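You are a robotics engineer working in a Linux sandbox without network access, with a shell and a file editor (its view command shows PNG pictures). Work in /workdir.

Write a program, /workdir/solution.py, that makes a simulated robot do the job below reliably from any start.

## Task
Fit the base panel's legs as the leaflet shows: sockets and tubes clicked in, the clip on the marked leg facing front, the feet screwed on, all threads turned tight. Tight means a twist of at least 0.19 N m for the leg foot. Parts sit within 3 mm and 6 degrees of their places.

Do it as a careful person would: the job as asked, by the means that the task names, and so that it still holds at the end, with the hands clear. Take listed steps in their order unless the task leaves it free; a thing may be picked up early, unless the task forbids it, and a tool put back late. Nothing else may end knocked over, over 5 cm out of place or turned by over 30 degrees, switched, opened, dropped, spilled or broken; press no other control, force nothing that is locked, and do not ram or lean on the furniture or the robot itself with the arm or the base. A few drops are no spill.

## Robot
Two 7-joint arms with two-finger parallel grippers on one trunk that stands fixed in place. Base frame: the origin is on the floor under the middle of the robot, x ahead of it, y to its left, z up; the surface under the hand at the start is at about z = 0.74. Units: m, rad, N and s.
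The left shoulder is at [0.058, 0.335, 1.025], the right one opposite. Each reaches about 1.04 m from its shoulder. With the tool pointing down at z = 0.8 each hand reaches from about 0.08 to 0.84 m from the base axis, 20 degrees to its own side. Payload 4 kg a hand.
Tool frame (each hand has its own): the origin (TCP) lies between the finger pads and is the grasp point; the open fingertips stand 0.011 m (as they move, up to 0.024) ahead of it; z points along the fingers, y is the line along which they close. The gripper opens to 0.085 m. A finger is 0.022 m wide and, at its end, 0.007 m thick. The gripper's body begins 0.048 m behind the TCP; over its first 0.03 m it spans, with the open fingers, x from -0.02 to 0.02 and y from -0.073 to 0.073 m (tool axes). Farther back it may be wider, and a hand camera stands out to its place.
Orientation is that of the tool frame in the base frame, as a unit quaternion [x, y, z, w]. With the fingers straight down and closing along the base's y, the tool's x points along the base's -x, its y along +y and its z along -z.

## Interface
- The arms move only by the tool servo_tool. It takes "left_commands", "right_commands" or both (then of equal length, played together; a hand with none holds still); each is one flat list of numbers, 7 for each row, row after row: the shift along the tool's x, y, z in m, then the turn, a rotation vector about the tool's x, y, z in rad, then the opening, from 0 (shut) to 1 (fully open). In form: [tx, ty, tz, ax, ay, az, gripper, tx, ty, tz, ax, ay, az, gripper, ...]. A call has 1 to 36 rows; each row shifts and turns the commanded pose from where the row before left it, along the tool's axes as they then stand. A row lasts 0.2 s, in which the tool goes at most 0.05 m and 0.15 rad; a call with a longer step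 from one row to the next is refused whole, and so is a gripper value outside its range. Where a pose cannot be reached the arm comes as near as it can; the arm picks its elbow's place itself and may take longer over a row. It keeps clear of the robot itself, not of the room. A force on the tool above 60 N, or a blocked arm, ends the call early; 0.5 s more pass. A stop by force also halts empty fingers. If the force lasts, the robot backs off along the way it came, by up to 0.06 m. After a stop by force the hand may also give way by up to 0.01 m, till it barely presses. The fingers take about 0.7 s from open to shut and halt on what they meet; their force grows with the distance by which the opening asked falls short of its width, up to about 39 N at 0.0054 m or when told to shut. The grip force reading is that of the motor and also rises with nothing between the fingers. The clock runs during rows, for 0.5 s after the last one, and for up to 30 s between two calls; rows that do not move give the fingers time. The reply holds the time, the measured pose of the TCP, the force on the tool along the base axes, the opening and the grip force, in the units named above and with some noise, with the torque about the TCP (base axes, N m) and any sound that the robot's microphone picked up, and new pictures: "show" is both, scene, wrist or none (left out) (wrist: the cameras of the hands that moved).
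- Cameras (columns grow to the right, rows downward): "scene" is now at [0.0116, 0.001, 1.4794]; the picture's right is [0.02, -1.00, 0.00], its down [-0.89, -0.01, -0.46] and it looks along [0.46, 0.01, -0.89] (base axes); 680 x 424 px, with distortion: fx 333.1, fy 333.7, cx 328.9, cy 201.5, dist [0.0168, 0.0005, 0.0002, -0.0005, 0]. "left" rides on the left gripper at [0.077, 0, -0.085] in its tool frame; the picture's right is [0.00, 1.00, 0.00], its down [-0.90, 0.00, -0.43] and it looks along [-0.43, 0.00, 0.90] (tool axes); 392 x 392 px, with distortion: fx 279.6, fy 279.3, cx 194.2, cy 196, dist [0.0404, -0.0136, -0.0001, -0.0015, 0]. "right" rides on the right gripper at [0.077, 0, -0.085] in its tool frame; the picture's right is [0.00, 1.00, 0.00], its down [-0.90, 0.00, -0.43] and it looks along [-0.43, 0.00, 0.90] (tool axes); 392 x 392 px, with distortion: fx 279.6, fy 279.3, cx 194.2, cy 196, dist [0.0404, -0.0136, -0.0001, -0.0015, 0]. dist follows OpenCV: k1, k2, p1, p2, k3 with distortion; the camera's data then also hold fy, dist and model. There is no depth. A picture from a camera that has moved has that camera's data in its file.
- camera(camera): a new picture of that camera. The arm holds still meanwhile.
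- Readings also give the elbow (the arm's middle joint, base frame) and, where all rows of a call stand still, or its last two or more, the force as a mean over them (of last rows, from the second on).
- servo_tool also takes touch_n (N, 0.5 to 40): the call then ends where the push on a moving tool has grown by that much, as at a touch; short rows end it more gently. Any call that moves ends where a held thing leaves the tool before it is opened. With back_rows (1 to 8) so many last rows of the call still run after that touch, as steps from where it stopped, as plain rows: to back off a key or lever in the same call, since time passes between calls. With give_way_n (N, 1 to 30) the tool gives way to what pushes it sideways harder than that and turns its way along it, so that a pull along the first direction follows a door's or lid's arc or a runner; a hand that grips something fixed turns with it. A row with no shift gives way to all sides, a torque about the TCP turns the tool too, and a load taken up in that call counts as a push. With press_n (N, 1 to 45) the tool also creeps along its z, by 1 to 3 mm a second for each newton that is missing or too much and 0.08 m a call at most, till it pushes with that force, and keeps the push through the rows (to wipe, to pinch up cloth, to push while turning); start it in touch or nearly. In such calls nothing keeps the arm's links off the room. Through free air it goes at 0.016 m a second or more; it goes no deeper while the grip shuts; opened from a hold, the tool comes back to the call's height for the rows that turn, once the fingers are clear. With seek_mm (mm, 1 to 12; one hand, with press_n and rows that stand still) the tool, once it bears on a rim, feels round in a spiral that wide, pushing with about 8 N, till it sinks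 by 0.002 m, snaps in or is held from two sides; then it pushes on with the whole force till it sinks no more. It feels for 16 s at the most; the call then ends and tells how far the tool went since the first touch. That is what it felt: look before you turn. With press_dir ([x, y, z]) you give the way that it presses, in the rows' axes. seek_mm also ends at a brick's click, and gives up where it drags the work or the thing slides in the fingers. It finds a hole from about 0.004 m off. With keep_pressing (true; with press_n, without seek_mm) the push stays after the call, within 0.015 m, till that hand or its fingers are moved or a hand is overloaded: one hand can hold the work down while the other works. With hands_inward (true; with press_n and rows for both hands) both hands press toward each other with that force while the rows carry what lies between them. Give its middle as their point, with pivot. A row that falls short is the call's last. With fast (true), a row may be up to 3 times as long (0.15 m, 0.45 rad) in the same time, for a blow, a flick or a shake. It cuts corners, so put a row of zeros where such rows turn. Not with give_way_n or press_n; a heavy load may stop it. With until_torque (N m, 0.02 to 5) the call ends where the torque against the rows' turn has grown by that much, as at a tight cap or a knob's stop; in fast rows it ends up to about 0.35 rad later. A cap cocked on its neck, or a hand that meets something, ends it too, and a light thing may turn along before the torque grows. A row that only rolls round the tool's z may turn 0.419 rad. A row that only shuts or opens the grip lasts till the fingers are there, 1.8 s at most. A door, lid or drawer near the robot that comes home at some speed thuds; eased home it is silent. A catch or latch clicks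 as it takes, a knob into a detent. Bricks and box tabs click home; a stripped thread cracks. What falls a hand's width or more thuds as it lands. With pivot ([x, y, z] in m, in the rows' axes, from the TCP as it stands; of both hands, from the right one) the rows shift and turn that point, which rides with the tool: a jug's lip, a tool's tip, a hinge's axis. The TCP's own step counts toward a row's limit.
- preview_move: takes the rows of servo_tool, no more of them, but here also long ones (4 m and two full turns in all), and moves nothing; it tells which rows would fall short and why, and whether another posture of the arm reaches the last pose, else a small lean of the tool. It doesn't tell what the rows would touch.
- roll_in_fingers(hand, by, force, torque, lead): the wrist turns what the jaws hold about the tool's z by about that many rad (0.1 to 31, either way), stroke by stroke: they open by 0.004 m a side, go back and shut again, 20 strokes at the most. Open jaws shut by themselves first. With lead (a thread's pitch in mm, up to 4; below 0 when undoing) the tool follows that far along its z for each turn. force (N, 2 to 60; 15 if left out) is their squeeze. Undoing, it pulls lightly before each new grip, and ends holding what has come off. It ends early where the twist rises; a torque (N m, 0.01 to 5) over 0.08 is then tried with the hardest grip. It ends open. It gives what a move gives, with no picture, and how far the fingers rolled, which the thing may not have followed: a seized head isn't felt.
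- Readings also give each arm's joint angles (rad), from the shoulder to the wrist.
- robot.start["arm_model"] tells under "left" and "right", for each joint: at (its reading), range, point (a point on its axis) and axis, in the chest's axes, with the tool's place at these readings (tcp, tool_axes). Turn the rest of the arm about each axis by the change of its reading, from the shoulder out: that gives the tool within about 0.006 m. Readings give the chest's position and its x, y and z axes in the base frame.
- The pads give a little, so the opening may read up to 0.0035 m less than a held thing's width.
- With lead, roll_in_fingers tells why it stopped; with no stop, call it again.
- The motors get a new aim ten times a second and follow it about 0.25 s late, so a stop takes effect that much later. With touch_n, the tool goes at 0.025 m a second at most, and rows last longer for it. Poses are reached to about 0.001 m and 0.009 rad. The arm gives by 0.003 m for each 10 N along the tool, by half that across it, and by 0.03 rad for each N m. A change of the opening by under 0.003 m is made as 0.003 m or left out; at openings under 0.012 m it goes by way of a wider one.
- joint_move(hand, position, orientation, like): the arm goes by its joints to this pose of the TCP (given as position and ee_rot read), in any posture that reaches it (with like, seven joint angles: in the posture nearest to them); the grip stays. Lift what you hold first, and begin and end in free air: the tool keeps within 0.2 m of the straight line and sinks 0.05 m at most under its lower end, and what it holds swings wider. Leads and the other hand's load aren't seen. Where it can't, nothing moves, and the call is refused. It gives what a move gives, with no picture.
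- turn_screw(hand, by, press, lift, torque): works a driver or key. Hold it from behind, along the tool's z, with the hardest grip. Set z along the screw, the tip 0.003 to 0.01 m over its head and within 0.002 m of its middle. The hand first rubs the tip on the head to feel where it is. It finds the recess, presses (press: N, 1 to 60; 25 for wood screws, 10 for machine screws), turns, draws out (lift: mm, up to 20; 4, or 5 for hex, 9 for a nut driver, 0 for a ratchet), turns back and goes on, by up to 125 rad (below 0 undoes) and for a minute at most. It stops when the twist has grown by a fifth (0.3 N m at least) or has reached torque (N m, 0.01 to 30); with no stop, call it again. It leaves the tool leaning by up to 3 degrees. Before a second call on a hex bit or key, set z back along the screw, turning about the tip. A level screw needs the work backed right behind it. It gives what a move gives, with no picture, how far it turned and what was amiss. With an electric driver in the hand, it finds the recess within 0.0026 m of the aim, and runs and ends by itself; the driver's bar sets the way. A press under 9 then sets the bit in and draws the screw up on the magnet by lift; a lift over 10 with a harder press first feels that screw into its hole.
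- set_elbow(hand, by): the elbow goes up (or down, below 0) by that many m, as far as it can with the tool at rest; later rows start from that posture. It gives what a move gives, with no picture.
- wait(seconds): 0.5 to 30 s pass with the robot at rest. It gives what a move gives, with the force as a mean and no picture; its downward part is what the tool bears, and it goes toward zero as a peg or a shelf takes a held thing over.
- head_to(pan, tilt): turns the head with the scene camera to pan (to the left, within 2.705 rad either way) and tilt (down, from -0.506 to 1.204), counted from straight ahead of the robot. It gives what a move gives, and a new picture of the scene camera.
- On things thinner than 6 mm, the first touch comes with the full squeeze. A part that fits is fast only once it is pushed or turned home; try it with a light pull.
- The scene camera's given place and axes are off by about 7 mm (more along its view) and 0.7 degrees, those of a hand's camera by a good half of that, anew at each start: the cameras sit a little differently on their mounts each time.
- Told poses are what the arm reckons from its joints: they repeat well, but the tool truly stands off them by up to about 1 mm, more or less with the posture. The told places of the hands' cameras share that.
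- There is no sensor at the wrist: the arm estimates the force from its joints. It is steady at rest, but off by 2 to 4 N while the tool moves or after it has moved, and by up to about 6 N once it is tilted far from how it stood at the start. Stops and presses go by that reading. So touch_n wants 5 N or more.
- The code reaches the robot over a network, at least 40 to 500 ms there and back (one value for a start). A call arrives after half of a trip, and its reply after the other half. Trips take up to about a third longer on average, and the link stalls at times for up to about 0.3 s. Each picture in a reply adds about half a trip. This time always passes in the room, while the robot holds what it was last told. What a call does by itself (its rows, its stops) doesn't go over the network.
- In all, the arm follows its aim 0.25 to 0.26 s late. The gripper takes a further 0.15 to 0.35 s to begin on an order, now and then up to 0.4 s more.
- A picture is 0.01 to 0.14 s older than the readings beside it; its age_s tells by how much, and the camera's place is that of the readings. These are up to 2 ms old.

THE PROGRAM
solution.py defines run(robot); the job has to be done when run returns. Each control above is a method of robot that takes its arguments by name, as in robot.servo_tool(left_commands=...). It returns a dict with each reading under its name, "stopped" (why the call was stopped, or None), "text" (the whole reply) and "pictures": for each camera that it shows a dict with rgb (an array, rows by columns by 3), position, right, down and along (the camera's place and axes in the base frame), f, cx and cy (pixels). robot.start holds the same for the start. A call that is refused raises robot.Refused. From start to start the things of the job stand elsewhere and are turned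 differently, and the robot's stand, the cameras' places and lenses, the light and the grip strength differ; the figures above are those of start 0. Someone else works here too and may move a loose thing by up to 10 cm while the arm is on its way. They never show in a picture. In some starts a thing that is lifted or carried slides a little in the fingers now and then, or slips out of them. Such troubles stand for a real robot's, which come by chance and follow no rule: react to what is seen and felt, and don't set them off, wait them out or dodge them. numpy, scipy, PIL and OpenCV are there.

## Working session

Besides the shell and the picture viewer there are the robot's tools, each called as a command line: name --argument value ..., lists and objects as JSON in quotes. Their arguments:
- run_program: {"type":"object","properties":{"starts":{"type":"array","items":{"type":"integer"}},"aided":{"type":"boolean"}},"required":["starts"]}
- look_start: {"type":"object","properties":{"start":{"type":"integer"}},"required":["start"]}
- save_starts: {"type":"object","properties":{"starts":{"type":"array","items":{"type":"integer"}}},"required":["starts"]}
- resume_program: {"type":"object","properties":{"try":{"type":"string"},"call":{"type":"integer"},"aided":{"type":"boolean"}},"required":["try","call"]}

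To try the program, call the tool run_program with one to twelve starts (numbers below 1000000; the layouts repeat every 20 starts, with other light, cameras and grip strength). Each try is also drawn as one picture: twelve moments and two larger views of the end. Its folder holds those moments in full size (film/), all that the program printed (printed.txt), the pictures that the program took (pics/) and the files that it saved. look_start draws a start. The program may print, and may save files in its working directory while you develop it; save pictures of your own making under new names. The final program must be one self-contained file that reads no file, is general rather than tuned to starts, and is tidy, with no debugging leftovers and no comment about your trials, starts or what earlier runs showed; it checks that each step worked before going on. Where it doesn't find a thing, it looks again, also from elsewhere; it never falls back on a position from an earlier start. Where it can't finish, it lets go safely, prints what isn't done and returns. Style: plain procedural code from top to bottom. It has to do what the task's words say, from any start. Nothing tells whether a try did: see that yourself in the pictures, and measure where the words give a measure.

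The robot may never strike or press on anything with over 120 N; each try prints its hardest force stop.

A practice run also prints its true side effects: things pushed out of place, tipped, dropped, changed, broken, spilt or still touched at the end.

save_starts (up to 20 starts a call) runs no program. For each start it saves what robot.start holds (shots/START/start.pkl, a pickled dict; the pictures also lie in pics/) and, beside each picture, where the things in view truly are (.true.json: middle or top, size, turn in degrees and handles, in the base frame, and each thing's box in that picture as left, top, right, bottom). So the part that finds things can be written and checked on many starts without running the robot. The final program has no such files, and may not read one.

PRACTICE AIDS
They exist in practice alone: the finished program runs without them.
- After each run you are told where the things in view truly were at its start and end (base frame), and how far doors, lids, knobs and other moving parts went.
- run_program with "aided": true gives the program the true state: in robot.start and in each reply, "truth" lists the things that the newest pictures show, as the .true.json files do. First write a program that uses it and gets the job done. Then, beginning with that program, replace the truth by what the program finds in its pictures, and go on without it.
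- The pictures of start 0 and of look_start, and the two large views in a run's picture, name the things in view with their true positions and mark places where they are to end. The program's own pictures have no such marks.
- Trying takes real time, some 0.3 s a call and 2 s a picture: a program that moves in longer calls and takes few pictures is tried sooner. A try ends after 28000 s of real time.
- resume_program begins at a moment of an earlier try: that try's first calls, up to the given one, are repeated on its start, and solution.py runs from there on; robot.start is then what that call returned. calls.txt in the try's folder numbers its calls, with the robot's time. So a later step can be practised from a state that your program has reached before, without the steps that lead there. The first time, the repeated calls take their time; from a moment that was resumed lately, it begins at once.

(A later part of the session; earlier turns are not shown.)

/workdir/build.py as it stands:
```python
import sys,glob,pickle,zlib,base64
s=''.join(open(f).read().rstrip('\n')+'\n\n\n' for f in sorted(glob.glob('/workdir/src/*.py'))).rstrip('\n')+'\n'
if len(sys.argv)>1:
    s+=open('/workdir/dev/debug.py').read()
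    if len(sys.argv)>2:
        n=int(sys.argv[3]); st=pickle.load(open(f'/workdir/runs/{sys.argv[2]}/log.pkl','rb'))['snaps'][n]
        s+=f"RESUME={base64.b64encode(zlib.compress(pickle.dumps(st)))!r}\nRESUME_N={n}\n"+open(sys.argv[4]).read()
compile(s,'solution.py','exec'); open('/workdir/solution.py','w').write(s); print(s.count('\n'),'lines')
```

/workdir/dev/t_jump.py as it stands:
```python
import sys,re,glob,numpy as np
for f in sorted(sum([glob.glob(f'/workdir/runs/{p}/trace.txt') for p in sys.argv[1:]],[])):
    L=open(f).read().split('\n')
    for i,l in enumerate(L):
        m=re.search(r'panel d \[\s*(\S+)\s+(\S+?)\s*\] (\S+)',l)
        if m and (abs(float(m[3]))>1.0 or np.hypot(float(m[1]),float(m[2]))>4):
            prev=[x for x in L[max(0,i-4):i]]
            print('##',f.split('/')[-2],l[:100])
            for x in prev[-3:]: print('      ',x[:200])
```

run_program --starts '[175,176,177,178,179,180,181,182,183,184,185,149]' --aided true

```text
start 175: the program ran to its end; ended at 1410 s after 558 calls; force stops 0; side effects: none; picture: runs/056_start175/film.png
truly, at the start (base frame, m): unit base panel middle [0.448, -0.008, 0.749], turned 0.0 degrees; leg clip middle [0.495, 0.372, 0.751], turned -106.0 degrees; leg socket middle [0.289, 0.292, 0.761], turned -81.0 degrees; leg tube middle [0.542, 0.198, 0.756], turned 1.0 degrees; leg foot middle [0.455, -0.523, 0.764], turned -34.0 degrees; leg socket middle [0.302, 0.208, 0.761], turned -81.0 degrees; leg tube middle [0.562, -0.222, 0.756], turned -147.0 degrees; leg foot middle [0.341, -0.383, 0.767], turned -70.0 degrees; leg socket middle [0.373, 0.305, 0.761], turned -81.0 degrees; leg tube middle [0.643, 0.197, 0.79], turned -67.0 degrees; leg foot middle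 [0.392, -0.274, 0.767], turned -70.0 degrees; leg socket middle [0.386, 0.221, 0.761], turned -81.0 degrees; leg tube middle [0.57, -0.45, 0.756], turned 151.0 degrees; leg foot middle [0.314, -0.494, 0.764], turned -173.0 degrees; foot board middle [0.366, -0.328, 0.752], turned -70.0 degrees; socket board middle [0.337, 0.257, 0.746], turned -81.0 degrees
truly, at the end (base frame, m): unit base panel middle [0.448, -0.008, 0.749], turned 0.0 degrees; leg clip middle [0.312, -0.107, 0.797], turned 0.0 degrees; leg socket middle [0.582, -0.098, 0.767], turned 180.0 degrees; leg tube middle [0.312, -0.097, 0.813], turned 28.0 degrees; leg foot middle [0.313, 0.083, 0.865], turned 60.0 degrees; leg socket middle [0.583, 0.082, 0.767], turned 0.0 degrees; leg tube middle [0.582, -0.098, 0.813], turned -142.0 degrees; leg foot middle [0.583, 0.082, 0.865], turned -9.0 degrees; leg socket middle [0.312, -0.097, 0.767], turned 180.0 degrees; leg tube middle [0.583, 0.082, 0.813], turned 124.0 degrees; leg foot middle [0.582, -0.098, 0.865], turned -67.0 degrees; leg socket middle [0.313, 0.083, 0.767], turned 180.0 degrees; leg tube middle [0.313, 0.083, 0.813], turned 51.0 degrees; leg foot middle [0.312, -0.097, 0.865], turned 44.0 degrees; foot board middle [0.366, -0.328, 0.752], turned -70.0 degrees
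All sockets, tubes, the clip and the feet are fitted.
fitted 13 t 1410.0 calls 558

start 176: the program ran to its end; ended at 1517 s after 558 calls; force stops 0; side effects: none; picture: runs/056_start176/film.png
truly, at the start (base frame, m): unit base panel middle [0.422, -0.012, 0.749], turned -95.0 degrees; leg clip middle [0.575, 0.39, 0.751], turned 66.0 degrees; leg socket middle [0.335, 0.353, 0.761], turned -108.0 degrees; leg tube middle [0.525, 0.24, 0.79], turned -72.0 degrees; leg foot middle [0.282, -0.306, 0.767], turned -90.0 degrees; leg socket middle [0.309, 0.272, 0.761], turned -108.0 degrees; leg tube middle [0.612, -0.26, 0.79], turned -98.0 degrees; leg foot middle [0.282, -0.391, 0.767], turned -90.0 degrees; leg socket middle [0.416, 0.327, 0.761], turned -108.0 degrees; leg tube middle [0.563, 0.296, 0.79], turned -95.0 degrees; leg foot middle [0.633, -0.331, 0.764], turned 17.0 degrees; leg socket middle [0.39, 0.246, 0.761], turned -108.0 degrees; leg tube middle [0.522, -0.337, 0.756], turned -157.0 degrees; leg foot middle [0.532, -0.446, 0.764], turned 170.0 degrees; socket board middle [0.363, 0.3, 0.746], turned -108.0 degrees; leaflet middle [0.773, 0.03, 0.873], turned -107.0 degrees
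truly, at the end (base frame, m): unit base panel middle [0.422, -0.012, 0.749], turned -95.0 degrees; leg clip middle [0.335, 0.131, 0.797], turned -96.0 degrees; leg socket middle [0.344, 0.13, 0.767], turned -95.0 degrees; leg tube middle [0.499, -0.155, 0.813], turned 52.0 degrees; leg foot middle [0.32, -0.139, 0.865], turned -129.0 degrees; leg socket middle [0.32, -0.139, 0.767], turned -95.0 degrees; leg tube middle [0.344, 0.13, 0.813], turned 17.0 degrees; leg foot middle [0.344, 0.13, 0.865], turned -57.0 degrees; leg socket middle [0.524, 0.114, 0.767], turned -95.0 degrees; leg tube middle [0.524, 0.114, 0.813], turned -138.0 degrees; leg foot middle [0.499, -0.155, 0.865], turned -4.0 degrees; leg socket middle [0.499, -0.155, 0.767], turned -95.0 degrees; leg tube middle [0.32, -0.139, 0.813], turned -47.0 degrees; leg foot middle [0.524, 0.114, 0.865], turned 100.0 degrees; foot board middle [0.324, -0.348, 0.752], turned -90.0 degrees
Setback: the tube has slipped out of the fingers.
Setback: no foot is in sight and in reach.
All sockets, tubes, the clip and the feet are fitted.
fitted 13 t 1517.1 calls 558

start 177: the program ran to its end; ended at 1470 s after 514 calls; force stops 0; side effects: none; picture: runs/056_start177/film.png
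truly, at the start (base frame, m): unit base panel middle [0.492, 0.037, 0.749], turned -90.0 degrees; leg clip middle [0.596, 0.395, 0.751], turned -52.0 degrees; leg socket middle [0.31, 0.392, 0.761], turned -93.0 degrees; leg tube middle [0.628, 0.292, 0.79], turned -71.0 degrees; leg foot middle [0.336, -0.22, 0.767], turned -92.0 degrees; leg socket middle [0.305, 0.307, 0.761], turned -93.0 degrees; leg tube middle [0.529, -0.198, 0.756], turned 149.0 degrees; leg foot middle [0.369, -0.43, 0.764], turned 106.0 degrees; leg socket middle [0.395, 0.387, 0.761], turned -93.0 degrees; leg tube middle [0.568, 0.304, 0.79], turned -68.0 degrees; leg foot middle [0.702, -0.276, 0.764], turned 148.0 degrees; leg socket middle [0.39, 0.302, 0.761], turned -93.0 degrees; leg tube middle [0.531, -0.254, 0.756], turned 133.0 degrees; leg foot middle [0.526, -0.359, 0.764], turned 60.0 degrees; socket board middle [0.35, 0.347, 0.746], turned -93.0 degrees; foot board middle [0.377, -0.264, 0.752], turned -92.0 degrees
truly, at the end (base frame, m): unit base panel middle [0.492, 0.037, 0.749], turned -90.0 degrees; leg clip middle [0.393, 0.173, 0.797], turned -89.0 degrees; leg socket middle [0.402, -0.097, 0.767], turned -90.0 degrees; leg tube middle [0.403, 0.173, 0.813], turned 17.0 degrees; leg foot middle [0.583, 0.172, 0.865], turned -112.0 degrees; leg socket middle [0.403, 0.173, 0.767], turned 90.0 degrees; leg tube middle [0.402, -0.097, 0.813], turned -45.0 degrees; leg foot middle [0.403, 0.173, 0.865], turned -24.0 degrees; leg socket middle [0.582, -0.098, 0.767], turned -90.0 degrees; leg tube middle [0.583, 0.172, 0.813], turned -125.0 degrees; leg foot middle [0.402, -0.097, 0.865], turned -89.0 degrees; leg socket middle [0.583, 0.172, 0.767], turned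 -90.0 degrees; leg tube middle [0.582, -0.098, 0.813], turned -60.0 degrees; leg foot middle [0.582, -0.098, 0.865], turned -31.0 degrees; socket board middle [0.35, 0.347, 0.746], turned -93.0 degrees
Setback: the tube can't be gripped where it is.
Setback: the fingers have missed the clip.
All sockets, tubes, the clip and the feet are fitted.
fitted 13 t 1469.8 calls 514

start 178: the program ran to its end; ended at 1880 s after 740 calls; force stops 0; side effects: none; picture: runs/056_start178/film.png
truly, at the start (base frame, m): unit base panel middle [0.458, -0.004, 0.749], turned -92.0 degrees; leg clip middle [0.566, 0.396, 0.751], turned -98.0 degrees; leg socket middle [0.359, 0.334, 0.761], turned -94.0 degrees; leg tube middle [0.539, 0.228, 0.79], turned -103.0 degrees; leg foot middle [0.324, -0.27, 0.767], turned -88.0 degrees; leg socket middle [0.353, 0.249, 0.761], turned -94.0 degrees; leg tube middle [0.572, -0.244, 0.756], turned 168.0 degrees; leg foot middle [0.348, -0.476, 0.764], turned 22.0 degrees; leg socket middle [0.444, 0.327, 0.761], turned -94.0 degrees; leg tube middle [0.562, 0.288, 0.79], turned -81.0 degrees; leg foot middle [0.731, -0.302, 0.764], turned -80.0 degrees; leg socket middle [0.438, 0.243, 0.761], turned -94.0 degrees; leg tube middle [0.566, -0.316, 0.756], turned 0.0 degrees; leg foot middle [0.572, -0.443, 0.764], turned -41.0 degrees; foot board middle [0.368, -0.311, 0.752], turned -88.0 degrees; socket board middle [0.399, 0.288, 0.746], turned -94.0 degrees
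truly, at the end (base frame, m): unit base panel middle [0.444, -0.013, 0.749], turned -99.0 degrees; leg clip middle [0.368, 0.137, 0.797], turned -100.0 degrees; leg socket middle [0.333, -0.131, 0.767], turned -100.0 degrees; leg tube middle [0.377, 0.135, 0.813], turned 17.0 degrees; leg foot middle [0.554, 0.106, 0.865], turned 170.0 degrees; leg socket middle [0.377, 0.135, 0.767], turned -99.0 degrees; leg tube middle [0.554, 0.106, 0.813], turned 40.0 degrees; leg foot middle [0.333, -0.131, 0.865], turned -174.0 degrees; leg socket middle [0.554, 0.106, 0.767], turned -99.0 degrees; leg tube middle [0.333, -0.131, 0.813], turned 115.0 degrees; leg foot middle [0.511, -0.161, 0.865], turned 95.0 degrees; leg socket middle [0.511, -0.161, 0.767], turned -99.0 degrees; leg tube middle [0.511, -0.161, 0.813], turned -177.0 degrees; leg foot middle [0.377, 0.135, 0.865], turned -39.0 degrees
Setback: the socket has slipped out of the fingers.
Setback: the socket has slipped out of the fingers.
Setback: no tube is in sight and in reach.
Setback: the foot has slipped out of the fingers.
Setback: the clip is not home.
All sockets, tubes, the clip and the feet are fitted.
fitted 13 t 1880.3 calls 740

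start 179: the program ran to its end; ended at 1406 s after 549 calls; force stops 0; side effects: none; picture: runs/056_start179/film.png
truly, at the start (base frame, m): unit base panel middle [0.402, 0.084, 0.749], turned -80.0 degrees; leg clip middle [0.576, 0.481, 0.751], turned -119.0 degrees; leg socket middle [0.294, 0.451, 0.761], turned -88.0 degrees; leg tube middle [0.551, 0.326, 0.79], turned -78.0 degrees; leg foot middle [0.303, -0.177, 0.767], turned -90.0 degrees; leg socket middle [0.297, 0.366, 0.761], turned -88.0 degrees; leg tube middle [0.482, -0.163, 0.79], turned -81.0 degrees; leg foot middle [0.424, -0.364, 0.764], turned -35.0 degrees; leg socket middle [0.379, 0.454, 0.761], turned -88.0 degrees; leg tube middle [0.459, 0.395, 0.79], turned -125.0 degrees; leg foot middle [0.292, -0.398, 0.764], turned 155.0 degrees; leg socket middle [0.382, 0.369, 0.761], turned -88.0 degrees; leg tube middle [0.479, -0.254, 0.756], turned 130.0 degrees; leg foot middle [0.579, -0.28, 0.764], turned -118.0 degrees; foot board middle [0.345, -0.22, 0.752], turned -90.0 degrees; socket board middle [0.338, 0.41, 0.746], turned -88.0 degrees
truly, at the end (base frame, m): unit base panel middle [0.404, 0.085, 0.749], turned -81.0 degrees; leg clip middle [0.284, 0.201, 0.797], turned -81.0 degrees; leg socket middle [0.293, 0.203, 0.767], turned 99.0 degrees; leg tube middle [0.514, -0.034, 0.813], turned 135.0 degrees; leg foot middle [0.471, 0.232, 0.865], turned 45.0 degrees; leg socket middle [0.337, -0.063, 0.767], turned 99.0 degrees; leg tube middle [0.293, 0.203, 0.813], turned -88.0 degrees; leg foot middle [0.337, -0.063, 0.865], turned -140.0 degrees; leg socket middle [0.514, -0.034, 0.767], turned -81.0 degrees; leg tube middle [0.471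, 0.232, 0.813], turned -1.0 degrees; leg foot middle [0.514, -0.034, 0.865], turned -18.0 degrees; leg socket middle [0.471, 0.232, 0.767], turned 99.0 degrees; leg tube middle [0.337, -0.063, 0.813], turned -117.0 degrees; leg foot middle [0.293, 0.203, 0.865], turned 8.0 degrees; socket board middle [0.338, 0.41, 0.746], turned -88.0 degrees
Setback: the foot is not where it was.
All sockets, tubes, the clip and the feet are fitted.
fitted 13 t 1405.6 calls 549

start 180: the program ran to its end; ended at 1695 s after 565 calls; force stops 0; side effects: none; picture: runs/056_start180/film.png
truly, at the start (base frame, m): unit base panel middle [0.384, 0.072, 0.749], turned -86.0 degrees; leg clip middle [0.534, 0.505, 0.751], turned -115.0 degrees; leg socket middle [0.301, 0.47, 0.761], turned -115.0 degrees; leg tube middle [0.549, 0.351, 0.79], turned -97.0 degrees; leg foot middle [0.302, -0.178, 0.767], turned -90.0 degrees; leg socket middle [0.266, 0.393, 0.761], turned -115.0 degrees; leg tube middle [0.49, -0.204, 0.756], turned -145.0 degrees; leg foot middle [0.37, -0.377, 0.764], turned -56.0 degrees; leg socket middle [0.379, 0.434, 0.761], turned -115.0 degrees; leg tube middle [0.503, 0.415, 0.756], turned 176.0 degrees; leg foot middle [0.245, -0.331, 0.764], turned -104.0 degrees; leg socket middle [0.343, 0.357, 0.761], turned -115.0 degrees; leg tube middle [0.485, -0.347, 0.756], turned 102.0 degrees; leg foot middle [0.387, -0.263, 0.767], turned -90.0 degrees; socket board middle [0.322, 0.413, 0.746], turned -115.0 degrees; foot board middle [0.345, -0.22, 0.752], turned -90.0 degrees
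truly, at the end (base frame, m): unit base panel middle [0.384, 0.072, 0.749], turned -86.0 degrees; leg clip middle [0.275, 0.2, 0.797], turned -85.0 degrees; leg socket middle [0.303, -0.069, 0.767], turned 94.0 degrees; leg tube middle [0.483, -0.056, 0.813], turned 25.0 degrees; leg foot middle [0.464, 0.213, 0.865], turned 33.0 degrees; leg socket middle [0.285, 0.2, 0.767], turned 94.0 degrees; leg tube middle [0.303, -0.069, 0.813], turned -78.0 degrees; leg foot middle [0.483, -0.056, 0.865], turned 138.0 degrees; leg socket middle [0.483, -0.056, 0.767], turned 94.0 degrees; leg tube middle [0.285, 0.2, 0.813], turned -155.0 degrees; leg foot middle [0.303, -0.069, 0.865], turned -147.0 degrees; leg socket middle [0.464, 0.213, 0.767], turned -86.0 degrees; leg tube middle [0.464, 0.213, 0.813], turned -18.0 degrees; leg foot middle [0.285, 0.2, 0.865], turned 41.0 degrees; socket board middle [0.322, 0.413, 0.746], turned -115.0 degrees
Setback: no tube is in sight and in reach.
Setback: the hand has fallen short of its goal.
All sockets, tubes, the clip and the feet are fitted.
fitted 13 t 1694.5 calls 565

start 181: the program ran to its end; ended at 1479 s after 559 calls; force stops 0; side effects: none; picture: runs/056_start181/film.png
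truly, at the start (base frame, m): unit base panel middle [0.464, 0.072, 0.749], turned -86.0 degrees; leg clip middle [0.515, 0.351, 0.751], turned 90.0 degrees; leg socket middle [0.323, 0.438, 0.761], turned -81.0 degrees; leg tube middle [0.617, 0.309, 0.79], turned -117.0 degrees; leg foot middle [0.278, -0.216, 0.759], turned 88.0 degrees; leg socket middle [0.336, 0.354, 0.761], turned -81.0 degrees; leg tube middle [0.561, -0.216, 0.79], turned -100.0 degrees; leg foot middle [0.679, -0.276, 0.764], turned -77.0 degrees; leg socket middle [0.407, 0.451, 0.761], turned -81.0 degrees; leg tube middle [0.638, 0.378, 0.756], turned -15.0 degrees; leg foot middle [0.457, -0.355, 0.764], turned -31.0 degrees; leg socket middle [0.42, 0.367, 0.761], turned -81.0 degrees; leg tube middle [0.605, -0.302, 0.756], turned 31.0 degrees; leg foot middle [0.306, -0.375, 0.764], turned 12.0 degrees; foot board middle [0.395, -0.22, 0.752], turned -90.0 degrees; socket board middle [0.371, 0.403, 0.746], turned -81.0 degrees
truly, at the end (base frame, m): unit base panel middle [0.464, 0.07, 0.749], turned -86.0 degrees; leg clip middle [0.355, 0.197, 0.797], turned -87.0 degrees; leg socket middle [0.385, -0.072, 0.767], turned -86.0 degrees; leg tube middle [0.385, -0.072, 0.813], turned 83.0 degrees; leg foot middle [0.544, 0.211, 0.865], turned 148.0 degrees; leg socket middle [0.544, 0.211, 0.767], turned 94.0 degrees; leg tube middle [0.544, 0.211, 0.813], turned 23.0 degrees; leg foot middle [0.364, 0.197, 0.865], turned 49.0 degrees; leg socket middle [0.364, 0.197, 0.767], turned -86.0 degrees; leg tube middle [0.564, -0.058, 0.813], turned 125.0 degrees; leg foot middle [0.564, -0.058, 0.865], turned -69.0 degrees; leg socket middle [0.564, -0.058, 0.767], turned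 -86.0 degrees; leg tube middle [0.364, 0.197, 0.813], turned 167.0 degrees; leg foot middle [0.385, -0.072, 0.865], turned -167.0 degrees; socket board middle [0.371, 0.403, 0.746], turned -81.0 degrees
Setback: no clip is in sight and in reach.
All sockets, tubes, the clip and the feet are fitted.
fitted 13 t 1478.7 calls 559

start 182: the program ran to its end; ended at 1602 s after 532 calls; force stops 0; side effects: none; picture: runs/056_start182/film.png
truly, at the start (base frame, m): unit base panel middle [0.426, 0.036, 0.749], turned -93.0 degrees; leg clip middle [0.555, 0.45, 0.751], turned -58.0 degrees; leg socket middle [0.273, 0.371, 0.761], turned -73.0 degrees; leg tube middle [0.576, 0.292, 0.79], turned -81.0 degrees; leg foot middle [0.263, -0.222, 0.767], turned -91.0 degrees; leg socket middle [0.298, 0.29, 0.761], turned -73.0 degrees; leg tube middle [0.502, -0.251, 0.79], turned -78.0 degrees; leg foot middle [0.299, -0.428, 0.764], turned -88.0 degrees; leg socket middle [0.354, 0.396, 0.761], turned -73.0 degrees; leg tube middle [0.46, 0.33, 0.756], turned 89.0 degrees; leg foot middle [0.348, -0.223, 0.767], turned -91.0 degrees; leg socket middle [0.379, 0.315, 0.761], turned -73.0 degrees; leg tube middle [0.618, -0.259, 0.756], turned -10.0 degrees; leg foot middle [0.496, -0.38, 0.764], turned -85.0 degrees; leaflet middle [0.715, 0.052, 0.873], turned -88.0 degrees; foot board middle [0.305, -0.265, 0.752], turned -91.0 degrees
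truly, at the end (base frame, m): unit base panel middle [0.427, 0.035, 0.749], turned -93.0 degrees; leg clip middle [0.335, 0.176, 0.797], turned -92.0 degrees; leg socket middle [0.344, 0.175, 0.767], turned -94.0 degrees; leg tube middle [0.524, 0.165, 0.813], turned 47.0 degrees; leg foot middle [0.524, 0.165, 0.865], turned 155.0 degrees; leg socket middle [0.329, -0.094, 0.767], turned -93.0 degrees; leg tube middle [0.329, -0.094, 0.813], turned -171.0 degrees; leg foot middle [0.344, 0.175, 0.865], turned 19.0 degrees; leg socket middle [0.509, -0.104, 0.767], turned -93.0 degrees; leg tube middle [0.509, -0.104, 0.813], turned -24.0 degrees; leg foot middle [0.329, -0.094, 0.865], turned 110.0 degrees; leg socket middle [0.524, 0.165, 0.767], turned 87.0 degrees; leg tube middle [0.344, 0.175, 0.813], turned -33.0 degrees; leg foot middle [0.509, -0.104, 0.865], turned -160.0 degrees; socket board middle [0.326, 0.343, 0.746], turned -73.0 degrees
Setback: the fingers have missed the tube.
All sockets, tubes, the clip and the feet are fitted.
fitted 13 t 1601.7 calls 532

start 183: the program ran to its end; ended at 1359 s after 505 calls; force stops 0; side effects: none; picture: runs/056_start183/film.png
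truly, at the start (base frame, m): unit base panel middle [0.365, -0.087, 0.749], turned -87.0 degrees; leg clip middle [0.582, 0.33, 0.751], turned -89.0 degrees; leg socket middle [0.279, 0.264, 0.761], turned -71.0 degrees; leg tube middle [0.484, 0.177, 0.79], turned -75.0 degrees; leg foot middle [0.388, -0.548, 0.764], turned 145.0 degrees; leg socket middle [0.307, 0.184, 0.761], turned -71.0 degrees; leg tube middle [0.59, -0.256, 0.79], turned -123.0 degrees; leg foot middle [0.486, -0.439, 0.764], turned 80.0 degrees; leg socket middle [0.359, 0.292, 0.761], turned -71.0 degrees; leg tube middle [0.488, 0.247, 0.79], turned -82.0 degrees; leg foot middle [0.388, -0.327, 0.767], turned -90.0 degrees; leg socket middle [0.387, 0.211, 0.761], turned -71.0 degrees; leg tube middle [0.558, -0.337, 0.756], turned -2.0 degrees; leg foot middle [0.388, -0.412, 0.767], turned -90.0 degrees; leaflet middle [0.709, 0.025, 0.873], turned -105.0 degrees; foot board middle [0.345, -0.37, 0.752], turned -90.0 degrees
truly, at the end (base frame, m): unit base panel middle [0.365, -0.087, 0.749], turned -87.0 degrees; leg clip middle [0.259, 0.043, 0.797], turned -87.0 degrees; leg socket middle [0.269, 0.044, 0.767], turned -87.0 degrees; leg tube middle [0.269, 0.044, 0.813], turned -164.0 degrees; leg foot middle [0.269, 0.044, 0.865], turned -94.0 degrees; leg socket middle [0.449, 0.052, 0.767], turned -87.0 degrees; leg tube middle [0.461, -0.218, 0.813], turned -161.0 degrees; leg foot middle [0.461, -0.218, 0.865], turned -12.0 degrees; leg socket middle [0.461, -0.218, 0.767], turned -87.0 degrees; leg tube middle [0.449, 0.052, 0.813], turned -161.0 degrees; leg foot middle [0.449, 0.052, 0.865], turned 31.0 degrees; leg socket middle [0.281, -0.226, 0.767], turned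 -87.0 degrees; leg tube middle [0.281, -0.226, 0.813], turned -71.0 degrees; leg foot middle [0.281, -0.226, 0.865], turned -58.0 degrees; foot board middle [0.345, -0.37, 0.752], turned -90.0 degrees
All sockets, tubes, the clip and the feet are fitted.
fitted 13 t 1359.2 calls 505

start 184: the program ran to its end; ended at 1444 s after 546 calls; force stops 0; side effects: none; picture: runs/056_start184/film.png
truly, at the start (base frame, m): unit base panel middle [0.388, -0.119, 0.749], turned -88.0 degrees; leg clip middle [0.512, 0.237, 0.751], turned -113.0 degrees; leg socket middle [0.288, 0.271, 0.761], turned -91.0 degrees; leg tube middle [0.491, 0.133, 0.756], turned -137.0 degrees; leg foot middle [0.241, -0.381, 0.764], turned 8.0 degrees; leg socket middle [0.286, 0.186, 0.761], turned -91.0 degrees; leg tube middle [0.483, -0.356, 0.756], turned -23.0 degrees; leg foot middle [0.267, -0.564, 0.759], turned 87.0 degrees; leg socket middle [0.373, 0.27, 0.761], turned -91.0 degrees; leg tube middle [0.57, 0.161, 0.79], turned -98.0 degrees; leg foot middle [0.652, -0.447, 0.764], turned -128.0 degrees; leg socket middle [0.371, 0.185, 0.761], turned -91.0 degrees; leg tube middle [0.535, -0.547, 0.756], turned -155.0 degrees; leg foot middle [0.37, -0.499, 0.767], turned -95.0 degrees; socket board middle [0.33, 0.228, 0.746], turned -91.0 degrees; foot board middle [0.331, -0.453, 0.752], turned -95.0 degrees
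truly, at the end (base frame, m): unit base panel middle [0.39, -0.121, 0.749], turned -88.0 degrees; leg clip middle [0.285, 0.01, 0.797], turned -88.0 degrees; leg socket middle [0.485, -0.253, 0.767], turned -88.0 degrees; leg tube middle [0.305, -0.26, 0.813], turned 32.0 degrees; leg foot middle [0.305, -0.26, 0.865], turned -95.0 degrees; leg socket middle [0.305, -0.26, 0.767], turned -88.0 degrees; leg tube middle [0.475, 0.017, 0.813], turned 47.0 degrees; leg foot middle [0.475, 0.017, 0.865], turned 122.0 degrees; leg socket middle [0.295, 0.01, 0.767], turned 92.0 degrees; leg tube middle [0.295, 0.01, 0.813], turned 23.0 degrees; leg foot middle [0.485, -0.253, 0.865], turned -5.0 degrees; leg socket middle [0.475, 0.017, 0.767], turned 92.0 degrees; leg tube middle [0.485, -0.253, 0.813], turned -89.0 degrees; leg foot middle [0.295, 0.01, 0.865], turned -39.0 degrees; foot board middle [0.331, -0.453, 0.752], turned -95.0 degrees
All sockets, tubes, the clip and the feet are fitted.
fitted 13 t 1443.5 calls 546

start 185: the program ran to its end; ended at 1323 s after 513 calls; force stops 0; side effects: none; picture: runs/056_start185/film.png
truly, at the start (base frame, m): unit base panel middle [0.447, 0.038, 0.749], turned -86.0 degrees; leg clip middle [0.553, 0.445, 0.751], turned -69.0 degrees; leg socket middle [0.351, 0.4, 0.761], turned -108.0 degrees; leg tube middle [0.604, 0.269, 0.79], turned -73.0 degrees; leg foot middle [0.428, -0.373, 0.764], turned 104.0 degrees; leg socket middle [0.325, 0.319, 0.761], turned -108.0 degrees; leg tube middle [0.599, -0.21, 0.756], turned -26.0 degrees; leg foot middle [0.298, -0.39, 0.764], turned 128.0 degrees; leg socket middle [0.431, 0.374, 0.761], turned -108.0 degrees; leg tube middle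 [0.58, 0.346, 0.79], turned -66.0 degrees; leg foot middle [0.4, -0.226, 0.767], turned -91.0 degrees; leg socket middle [0.406, 0.293, 0.761], turned -108.0 degrees; leg tube middle [0.542, -0.383, 0.756], turned 167.0 degrees; leg foot middle [0.606, -0.307, 0.764], turned -123.0 degrees; foot board middle [0.357, -0.268, 0.752], turned -91.0 degrees; leaflet middle [0.775, 0.143, 0.873], turned -92.0 degrees
truly, at the end (base frame, m): unit base panel middle [0.449, 0.038, 0.749], turned -87.0 degrees; leg clip middle [0.341, 0.167, 0.797], turned -88.0 degrees; leg socket middle [0.367, -0.102, 0.767], turned -87.0 degrees; leg tube middle [0.367, -0.102, 0.813], turned 120.0 degrees; leg foot middle [0.546, -0.091, 0.865], turned 78.0 degrees; leg socket middle [0.351, 0.167, 0.767], turned -87.0 degrees; leg tube middle [0.53, 0.178, 0.813], turned 79.0 degrees; leg foot middle [0.367, -0.102, 0.865], turned -101.0 degrees; leg socket middle [0.546, -0.091, 0.767], turned -87.0 degrees; leg tube middle [0.351, 0.167, 0.813], turned 54.0 degrees; leg foot middle [0.53, 0.178, 0.865], turned 107.0 degrees; leg socket middle [0.53, 0.178, 0.767], turned -87.0 degrees; leg tube middle [0.546, -0.091, 0.813], turned -140.0 degrees; leg foot middle [0.351, 0.167, 0.865], turned 3.0 degrees; socket board middle [0.378, 0.346, 0.746], turned -108.0 degrees
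All sockets, tubes, the clip and the feet are fitted.
fitted 13 t 1322.7 calls 513

start 149: the program ran to its end; ended at 2064 s after 725 calls; force stops 0; side effects: none; picture: runs/056_start149/film.png
truly, at the start (base frame, m): unit base panel middle [0.365, 0.027, 0.749], turned -95.0 degrees; leg clip middle [0.361, 0.463, 0.751], turned -117.0 degrees; leg socket middle [0.261, 0.374, 0.761], turned -97.0 degrees; leg tube middle [0.51, 0.283, 0.756], turned -161.0 degrees; leg foot middle [0.498, -0.399, 0.764], turned 116.0 degrees; leg socket middle [0.25, 0.29, 0.761], turned -97.0 degrees; leg tube middle [0.485, -0.224, 0.79], turned -124.0 degrees; leg foot middle [0.377, -0.425, 0.764], turned 110.0 degrees; leg socket middle [0.345, 0.364, 0.761], turned -97.0 degrees; leg tube middle [0.467, 0.359, 0.756], turned -10.0 degrees; leg foot middle [0.374, -0.226, 0.767], turned -90.0 degrees; leg socket middle [0.334, 0.28, 0.761], turned -97.0 degrees; leg tube middle [0.52, -0.285, 0.79], turned -105.0 degrees; leg foot middle [0.656, -0.255, 0.764], turned -29.0 degrees; foot board middle [0.332, -0.268, 0.752], turned -90.0 degrees; leaflet middle [0.734, 0.074, 0.873], turned -87.0 degrees
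truly, at the end (base frame, m): unit base panel middle [0.347, -0.003, 0.749], turned -95.0 degrees; leg clip middle [0.259, 0.14, 0.797], turned -94.0 degrees; leg socket middle [0.246, -0.13, 0.767], turned 85.0 degrees; leg tube middle [0.448, 0.124, 0.813], turned 39.0 degrees; leg foot middle [0.448, 0.124, 0.865], turned -4.0 degrees; leg socket middle [0.268, 0.139, 0.767], turned 85.0 degrees; leg tube middle [0.425, -0.145, 0.813], turned 144.0 degrees; leg foot middle [0.425, -0.145, 0.865], turned 111.0 degrees; leg socket middle [0.448, 0.124, 0.767], turned -95.0 degrees; leg tube middle [0.268, 0.139, 0.813], turned -130.0 degrees; leg foot middle [0.246, -0.13, 0.865], turned 64.0 degrees; leg socket middle [0.425, -0.145, 0.767], turned -95.0 degrees; leg tube middle [0.246, -0.13, 0.813], turned -78.0 degrees; leg foot middle [0.268, 0.139, 0.865], turned 52.0 degrees; socket board middle [0.297, 0.327, 0.746], turned -97.0 degrees
Setback: the tube has slipped out of the fingers.
Setback: no tube is in sight and in reach.
Setback: the panel is not where it was.
Setback: the tube is not on its leg.
All sockets, tubes, the clip and the feet are fitted.
fitted 13 t 2063.9 calls 725
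```

```bash
cd /workdir; grep -H "panel_stays" runs/056_*/trace.txt | cut -c1-120; python dev/t_jump.py '056_*' | cut -c1-220; grep -H -B3 "fallen short" runs/056_start180/trace.txt | cut -c1-330 | head -12
```

```text
runs/056_start149/trace.txt: 461 1160.2 panel_stays 139.1 172 0.1
runs/056_start175/trace.txt: 315  670.4 panel_stays 137.7 176 0.3
runs/056_start176/trace.txt: 297  667.0 panel_stays 152.9 139 0.7
runs/056_start177/trace.txt: 287  681.2 panel_stays 168.8 173 0.3
runs/056_start178/trace.txt: 427  942.4 panel_stays 120.9 140 0.5
runs/056_start179/trace.txt: 290  604.4 panel_stays 123.8 151 0.4
runs/056_start180/trace.txt: 324  857.5 panel_stays 128.5 143 0.5
runs/056_start181/trace.txt: 299  663.6 panel_stays 141.2 152 0.2
runs/056_start182/trace.txt: 285  742.8 panel_stays 159.2 189 0.2
runs/056_start184/trace.txt: 292  643.2 panel_stays 174.9 159 0.3
runs/056_start185/trace.txt: 290  620.4 panel_stays 232.9 268 0.2
## 056_start178  600 1470.1 panel d [-16.7  -9.7] -6.9 err [0.4 0.6] -0.1
        597 1467.3   off screw_home/feels_tight 1 [0. 0. 0.] [-0.     0.    -0.028] q0 [ 0.565  0.887 -0.846  1.292  0.661  1.244 -1.36 ] q [ 0.565  0.887 -0.846  1.292  0.661  1.244 -1.36 ] model [ 0.59 -0.
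        597 1467.3 feels_tight True idle 0.16 M 1.15 {('clip', 2): np.float64(2.8)}
        598 1468.5   off let_go/set_grip 1 [-0.1 -0.  -0. ] [-0.    -0.     0.036] q0 [ 0.565  0.887 -0.846  1.292  0.661  1.244 -1.36 ] q [ 0.569  0.883 -0.838  1.292  0.654  1.241 -1.391] model [ 0.59 -0.3
runs/056_start180/trace.txt- 390 1075.9   off take/go 21 [-16.1  19.  -24.2] [-0.021 -0.097  2.026] q0 [ 1.456  0.974  0.286  0.843 -0.185  1.302  2.08 ] q [ 1.456  0.974  0.286  0.843 -0.185  1.3    2.08 ] model [ 0.67  0.32  1.22 -0.14] [ 0.244 -0.33   0.858] [ 0.03 -0.1  -0.99]
runs/056_start180/trace.txt- 391 1077.5    take/go {} p [ 0.2211 -0.3168  0.8808] F [ 0.6 -1.3 -0.1] M [-0.01 -0.04 -0.14] w 0.0851 j7 2.08 ['left hand out of reach, approached as far as the arm can: row 3 (row 3: the arm would meet the other arm; short by 0.002 m and 0.122 rad)']
runs/056_start180/trace.txt- 391 1077.5   off take/go 21 [-16.1  19.  -24.2] [-0.021 -0.097  2.026] q0 [ 1.456  0.974  0.286  0.843 -0.185  1.3    2.08 ] q [ 1.456  0.974  0.286  0.843 -0.185  1.3    2.08 ] model [ 0.67  0.32  1.22 -0.14] [ 0.244 -0.33   0.858] [ 0.03 -0.1  -0.99]
runs/056_start180/trace.txt: 391 1077.5 !! go the hand has fallen short of its goal
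runs/056_start180/trace.txt: 391 1077.5 !! take the hand has fallen short of its goal
runs/056_start180/trace.txt: 391 1077.5 !! fit_next the hand has fallen short of its goal
```

```bash
cd /workdir && sed -n '/===== clip/,/===== foot/p' runs/056_start183/trace.txt | cut -c1-230 | head -50; echo; grep -B14 "track_panel the panel is not" runs/056_start149/trace.txt | cut -c1-230
```

```text
 225  504.2 ===== clip loose cffff cpu 51
 225  504.2 take left [0.5835 0.3295 0.75  ] tilt 0 leg 2 cost 1.0
 230  522.5 locate 1 merit 0.96 err [ 0.1 -0.  -0.3] tilt 0.3/0 yaw -0.2 n 5
 232  527.4 locate 2 merit 0.95 err [ 0.   0.1 -0.5] tilt 0.4/0 yaw -0.5 n 5
 236  534.5    close_on/slide {'touch_n': 8} p [0.5824 0.3297 0.7635] F [-0.2 -0.5  1.1] M [ 0.   -0.23  0.13] w 0.0745 j7 1.005 []
 237  536.5 grip slant 0 lean 0 w 0.0604 f 38.6 [ 0.5239 -0.3174  1.1175]
 239  538.5 see_grip d [-0.   0.1  0.1] [-0.   0.3 -0.2] err [-0.2  0.9  0.9] tilt 0.2/0 yaw -0.3
 239  538.5 set_in 2 0
 240  543.6 hover slant 0 [-0.002  0.031  0.127]
 241  543.6 see_grip d [-0.9 -0.7  0.3] [ 0.2 -0.1  0. ] err [-1.4  0.2  0.9] tilt 0.4/1 yaw 0.5
 241  543.6 panel d [0.7 0.6] -0.0 err [-0.5 -0. ] -0.4
 241  543.6 seat 2 [-0.1  0.1] [0.2694 0.0439 0.786 ]
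 244  549.4    lower/slide {'touch_n': 7} p [0.2601 0.0424 0.8849] F [-0.9 -0.2  0.6] M [ 0.08 -0.2  -0.03] w 0.0604 j7 0.082 ["stopped in row 5 (left hand): the force on the tool changed by as much as was asked; the commanded pos
 245  551.4    lower/press {'press_n': 12} p [0.26   0.0424 0.8846] F [-1.3  0.8 12.9] M [ 0.54 -0.23  0.03] w 0.0604 j7 0.073 []
 246  552.9   off lift/slide 4 [-0.1  0.1  4.6] [-0.003  0.007  0.002] q0 [ 0.347  0.471 -0.838  2.03   0.473  0.852  0.073] q [ 0.295  0.426 -0.881  2.002  0.415  0.906  0.133] model [0.41 0.34 0.91 0.19] [0.26  0.042 0.913] [-0.
 247  555.0 hover slant 0 [-0.001  0.029  0.127]
 248  555.0 see_grip d [ 0.1 -0.3  0. ] [ 0.  -0.2  0. ] err [-0.7  0.3  1.3] tilt 0.0/0 yaw 0.4
 248  555.0 panel d [ 0.2 -0.2] 0.0 err [-0.3 -0.2] -0.4
 248  555.0 seat 2 [-0.2  0. ] [0.2695 0.0436 0.786 ]
 248  555.0 set_in -> False h 126.7
 248  555.0 set_in 2 0
 249  557.7 hover slant 0 [-0.001  0.03   0.127]
 250  557.7 see_grip d [ 0.  -0.1 -0.1] [0. 0. 0.] err [-0.7  0.3  1.2] tilt 0.0/0 yaw 0.4
 250  557.7 panel d [-0.  0.] -0.0 err [-0.3 -0.2] -0.4
 250  557.7 seat 2 [-0.1  0. ] [0.2696 0.0436 0.786 ]
 253  563.5    lower/slide {'touch_n': 7} p [0.2595 0.0421 0.8852] F [-1.8  0.2  2.8] M [ 0.06 -0.29  0.04] w 0.0604 j7 0.087 ["stopped in row 5 (left hand): the force on the tool changed by as much as was asked; the commanded pos
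 254  565.5    lower/press {'press_n': 12} p [0.2597 0.0421 0.8849] F [-2.4  2.3 11.3] M [ 0.21 -0.17  0.02] w 0.0604 j7 0.082 []
 255  567.0   off lift/slide 4 [0.8 0.5 4. ] [0.001 0.002 0.002] q0 [ 0.356  0.463 -0.824  2.033  0.464  0.843  0.082] q [ 0.311  0.417 -0.866  2.002  0.407  0.902  0.136] model [0.41 0.34 0.9  0.19] [0.26  0.042 0.913] [ 0.  0. -
 256  569.1 hover slant 0 [-0.001  0.03   0.127]
 257  569.1 see_grip d [-0.   0.2  0. ] [ 0. -0. -0.] err [-1.4  0.2  1.1] tilt 0.2/1 yaw 0.0
 257  569.1 panel d [-0.  0.] -0.0 err [-0.3 -0.1] -0.4
 257  569.1 seat 2 [-0.2  0.1] [0.2695 0.0437 0.786 ]
 257  569.1 set_in -> False h 126.9
 257  569.1 set_in 2 0
 258  571.8 hover slant 0 [-0.001  0.03   0.127]
 259  571.8 see_grip d [-0. -0.  0.] [ 0.  0. -0.] err [-1.5  0.2  1.1] tilt 0.1/1 yaw 0.0
 259  571.8 panel d [ 0. -0.] 0.0 err [-0.3 -0.1] -0.4
 259  571.8 seat 2 [-0.2  0.1] [0.2695 0.0437 0.786 ]
 262  581.2    lower/slide {'touch_n': 7} p [0.2597 0.0428 0.8267] F [-0.5 -0.5  0.7] M [ 0.16 -0.08  0.08] w 0.0604 j7 -0.014 []
 262  581.2 set_in -> True h 15.7
 262  581.2 make_fast
 263  582.6    make_fast/turn_clip {'touch_n': 7} p [0.2598 0.0428 0.8268] F [-0.5 -0.5  0.5] M [ 0.13 -0.1   0.07] w 0.0604 j7 -0.014 []
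 267  592.4 panel d [-0.2 -0.1] 0.1 err [-0.5 -0.3] -0.3
 267  592.4 standing clip 2 left z -0.6 yaw 0.3 true z 0.797 yaw 0.0
 267  592.4 ===== foot loose ffff cpu 55

 348  866.7 set_in 2 150
 349  869.4 go calls 1 q [-0.817  1.368 -1.653  1.892  0.705  1.274  1.169] model [ 0.43 -0.35  1.07  2.32]
 349  869.4 hover slant 41 [0.07  0.014 0.053]
 350  869.4 see_grip d [-0.2 -0.   0. ] [ 0.  -0.1  0. ] err [ 1.7 -1.   0.7] tilt 0.1/2
 350  869.4 panel d [0.1 0. ] 0.0 err [-0.4  0.1] 0.3
 350  869.4 seat 2 [-0.  -0.1] [0.287  0.1689 0.7631]
 351  872.9 go calls 1 q [-0.857  1.335 -1.635  2.135  0.728  1.094  1.054] model [ 0.36 -0.41  0.9   2.38]
 353  876.3    lower/slide {'touch_n': 7} p [0.2951 0.1794 0.853 ] F [-1.1 -0.8 -2.3] M [-0.05 -0.08  0.07] w 0.0328 j7 1.068 ["stopped in row 7 (left hand): the force on the tool changed by as much as was asked; the commanded pos
 354  878.3    lower/press {'press_n': 12} p [0.295  0.1774 0.8441] F [-2.4 -1.5 10.4] M [-0.43  0.01  0.43] w 0.0328 j7 1.082 []
 354  878.3 set_in -> True h 5.9
 354  878.3 make_fast
 356  881.9   off lift/slide 4 [-3.3  1.8  3.7] [-0.003 -0.021 -0.002] q0 [-0.853  1.4   -1.55   2.147  0.801  1.042  1.082] q [-0.869  1.278 -1.693  2.107  0.646  1.126  1.063] model [ 0.37 -0.42  1.01  2.34] [0.295 0.177 0.914] 
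 356  881.9 grip_standing
 357  887.0 go calls 1 q [-0.429  0.686 -1.559  2.203  0.789  1.089  0.607] model [0.34 0.35 0.81 1.14]
 358  887.0 !! track_panel the panel is not where it was
```

```bash
cd /workdir && awk '$1>=560 && $1<=602' runs/056_start178/trace.txt | grep -v " off " | cut -c1-215 | sed 's/screw_home\///'
```

```text
 560 1331.1 grip slant 1 lean 0 w 0.0575 f 43.8 [ 0.2613 -0.557   0.3221]
 562 1332.9 see_grip d [0.  0.5 0. ] [ 0.  -0.4  0.3] err [0.6 0.3 0.4] tilt 0.5/0
 562 1332.9 set_in 2 30
 563 1338.8 hover slant 0 [-0.022 -0.02   0.052]
 564 1338.8 see_grip d [ 0.4  0.3 -0.4] [-0.   0.4  0.1] err [ 1.5 -0.3 -0.1] tilt 0.2/1
 564 1338.8 panel d [-0.6 -0.2] 0.1 err [0.1 0.3] -0.2
 564 1338.8 seat 2 [ 0.2 -0.2] [0.3745 0.1344 0.8412]
 567 1345.5    lower/slide {'touch_n': 7} p [0.374  0.1344 0.9058] F [-1.1 -0.7  1.3] M [-0.01 -0.16  0.16] w 0.0575 j7 -0.717 ["stopped in row 12 (right hand): the force on the tool changed by as much as was asked;
 567 1345.5 set_in -> True h 16.1
 567 1345.5 make_fast
 567 1345.5 screw_home
 568 1348.7    roll_tool {'until_torque': 0.9} p [0.3744 0.1337 0.9046] F [-0.6 -4.4 -0.2] M [ 0.52 -0.66  0.25] w 0.0575 j7 -2.225 []
 569 1349.9    let_go/set_grip {} p [0.3738 0.1347 0.905 ] F [-1.4 -0.4  0.5] M [ 0.08 -0.24  0.18] w 0.072 j7 -2.222 []
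 570 1355.1    roll_tool {} p [0.374  0.1347 0.9048] F [-0.6 -1.4 -1.1] M [ 0.22 -0.06  0.19] w 0.072 j7 2.213 []
 571 1356.8    shut_on/set_grip {} p [0.3748 0.1342 0.905 ] F [ 0.1 -3.4  0.9] M [ 0.19 -0.14  0.19] w 0.0571 j7 2.211 []
 572 1364.4    roll_tool {'until_torque': 0.9} p [0.3741 0.1343 0.902 ] F [-0.7 -4.5  2.1] M [ 0.16 -0.27  0.3 ] w 0.0571 j7 -2.25 []
 573 1365.8    let_go/set_grip {} p [0.374  0.1349 0.9009] F [-1.6 -0.4 -0.2] M [ 0.16 -0.21  0.29] w 0.0729 j7 -2.25 []
 574 1371.0    roll_tool {} p [0.3734 0.1348 0.9007] F [-0.4 -1.1  1.4] M [0.29 0.02 0.06] w 0.0729 j7 2.253 []
 575 1372.9    shut_on/set_grip {} p [0.3746 0.1338 0.9016] F [ 1.1 -3.4  3.4] M [0.17 0.04 0.06] w 0.0575 j7 2.253 []
 576 1380.7    roll_tool {'until_torque': 0.9} p [0.3742 0.134  0.8984] F [ 0.2 -2.1  2.1] M [ 0.16 -0.14  0.16] w 0.0575 j7 -2.272 []
 577 1381.7    let_go/set_grip {} p [0.3732 0.135  0.8974] F [-1.4  0.7 -0.2] M [ 0.14 -0.14  0.13] w 0.0716 j7 -2.276 []
 578 1387.0    roll_tool {} p [0.3737 0.1344 0.8975] F [-1.5 -0.9 -1. ] M [ 0.14 -0.16  0.01] w 0.0716 j7 2.246 []
 579 1388.8    shut_on/set_grip {} p [0.3747 0.1339 0.898 ] F [ 0.5 -3.1 -0.5] M [ 0.08 -0.11  0.04] w 0.0575 j7 2.244 []
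 580 1396.6    roll_tool {'until_torque': 0.9} p [0.3742 0.134  0.8948] F [ 0.5 -2.8  2.7] M [ 0.08 -0.08  0.07] w 0.0575 j7 -2.297 []
 581 1398.2    let_go/set_grip {} p [0.3742 0.134  0.8949] F [-0.9  0.2  0.2] M [ 0.08 -0.11  0.03] w 0.072 j7 -2.295 []
 582 1403.6    roll_tool {} p [0.3738 0.1345 0.8935] F [-1.4 -0.5  0. ] M [ 0.09 -0.14  0.07] w 0.072 j7 2.29 []
 583 1405.3    shut_on/set_grip {} p [0.3746 0.1343 0.8945] F [-0.2 -2.7  1.8] M [ 0.05 -0.12  0.1 ] w 0.0571 j7 2.288 []
 584 1413.0    roll_tool {'until_torque': 0.9} p [0.3742 0.1341 0.8916] F [-0.9 -1.3  3.3] M [ 0.09 -0.27  0.17] w 0.0571 j7 -2.318 []
 585 1414.4    let_go/set_grip {} p [0.3737 0.1345 0.8901] F [-1.8 -0.2  0.8] M [ 0.06 -0.27  0.18] w 0.0729 j7 -2.32 []
 586 1419.8    roll_tool {} p [0.3738 0.1343 0.8906] F [-1.3 -0.5  0.8] M [ 0.18 -0.16  0.11] w 0.0729 j7 2.278 []
 587 1421.5    shut_on/set_grip {} p [0.3743 0.1339 0.891 ] F [-0.5 -2.9  3.3] M [ 0.12 -0.22  0.19] w 0.0571 j7 2.278 []
 588 1423.9    roll_tool {'until_torque': 0.9} p [0.3744 0.1338 0.8902] F [ 0.6 -3.5  1.6] M [ 0.3  -0.17  0.21] w 0.0571 j7 1.087 []
 589 1431.3    roll_tool {'until_torque': 0.45, 'press_n': 8} p [0.3743 0.1339 0.8898] F [ 0.2 -4.7  7.2] M [ 0.1  -0.14  0.07] w 0.0571 j7 0.618 []
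 590 1438.7    roll_tool {'until_torque': 0.45, 'press_n': 8} p [0.3743 0.134  0.8893] F [ 0.3 -5.   8. ] M [ 0.14 -0.22  0.1 ] w 0.0571 j7 0.161 []
 591 1446.1    roll_tool {'until_torque': 0.45, 'press_n': 8} p [0.3742 0.134  0.8889] F [-0.1 -4.4  9.2] M [ 0.1  -0.09  0.09] w 0.0571 j7 -0.297 []
 592 1453.5    roll_tool {'until_torque': 0.45, 'press_n': 8} p [0.3745 0.1344 0.8886] F [-0.5 -2.1  9.2] M [-0.16 -0.33  0.13] w 0.0571 j7 -0.738 []
 593 1460.9    roll_tool {'until_torque': 0.45, 'press_n': 8} p [0.3744 0.1344 0.8883] F [ 0.3 -3.3  8.1] M [ 0.11 -0.22  0.31] w 0.0571 j7 -1.171 []
 594 1464.9    roll_tool {'until_torque': 0.45, 'press_n': 8} p [0.3744 0.1343 0.8881] F [ 0.1 -1.5  1.7] M [ 0.13 -0.1   0.16] w 0.0571 j7 -1.358 ['stopped in row 18 (right hand): the torque grew by the 
 595 1465.7    feels_tight {} p [0.3744 0.1343 0.8881] F [ 0.1 -1.1  1.6] M [ 0.15 -0.11  0.28] w 0.0571 j7 -1.36 []
 596 1466.5    feels_tight {} p [0.3744 0.1342 0.8881] F [ 0.7 -1.1  1.6] M [ 0.16 -0.11  0.84] w 0.0571 j7 -1.36 []
 597 1467.3    feels_tight {} p [0.3744 0.1342 0.8881] F [ 0.9 -0.9  1.6] M [ 0.15 -0.09  1.15] w 0.0571 j7 -1.36 []
 597 1467.3 feels_tight True idle 0.16 M 1.15 {('clip', 2): np.float64(2.8)}
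 600 1470.1 panel d [-16.7  -9.7] -6.9 err [0.4 0.6] -0.1
 600 1470.1 standing foot 2 right z -0.5 yaw 0.0 true z 0.865 yaw 60.0
 600 1470.1 ===== foot loose ff cpu 150
 600 1470.1 take right [ 0.348  -0.4767  0.7688] tilt 0 leg 3 cost 0.0
 602 1477.9 locate 1 merit 0.94 err [ 0.6  0.7 -0.7] tilt 0.4/0 n 2
```

```bash
cd /workdir && python build.py && python dev/lint.py && grep -n "truth\|open(\|pickle\|_D\b\|debug" solution.py; grep -n -i "#.*\(start\|trial\|try\|run\)" solution.py; sed -n 1,40p solution.py; cp solution.py dev/solution_057.py
```

```text
2066 lines
[]
unused ['run']
21:# All that the program knows of the robot and the table; run() fills it.
29:# ---------------------------------------------------------------- geometry
"""Fits the legs of a base panel: sockets, tubes, clip and feet, in the leaflet's order.

Every part has its own frame, with the origin at the end that goes in first and z along its axis,
pointing up once the part is fitted. Poses are 4 x 4 matrices in the base frame, lengths are in m.
"""
import itertools
from contextlib import suppress
from functools import partial

import cv2
import numpy as np
from numpy.lib.stride_tricks import sliding_window_view
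from numpy.linalg import inv, norm
from scipy.ndimage import gaussian_filter1d, map_coordinates
from scipy.spatial.transform import Rotation

SIDE = {"left": 1, "right": -1}
UP = np.array([0.0, 0.0, 1.0])
DOWN = np.diag([-1.0, 1.0, -1.0])

# All that the program knows of the robot and the table; run() fills it.
state = {}


class Setback(Exception):
    """A step has not worked; the job goes on after a new look at the table."""


# ---------------------------------------------------------------- geometry

def unit(vector):
    vector = np.asarray(vector, float)
    return vector / np.maximum(norm(vector, axis=-1, keepdims=True), 1e-12)


def turn(vector):
    return Rotation.from_rotvec(vector).as_matrix()


def rotvec(matrix):
```

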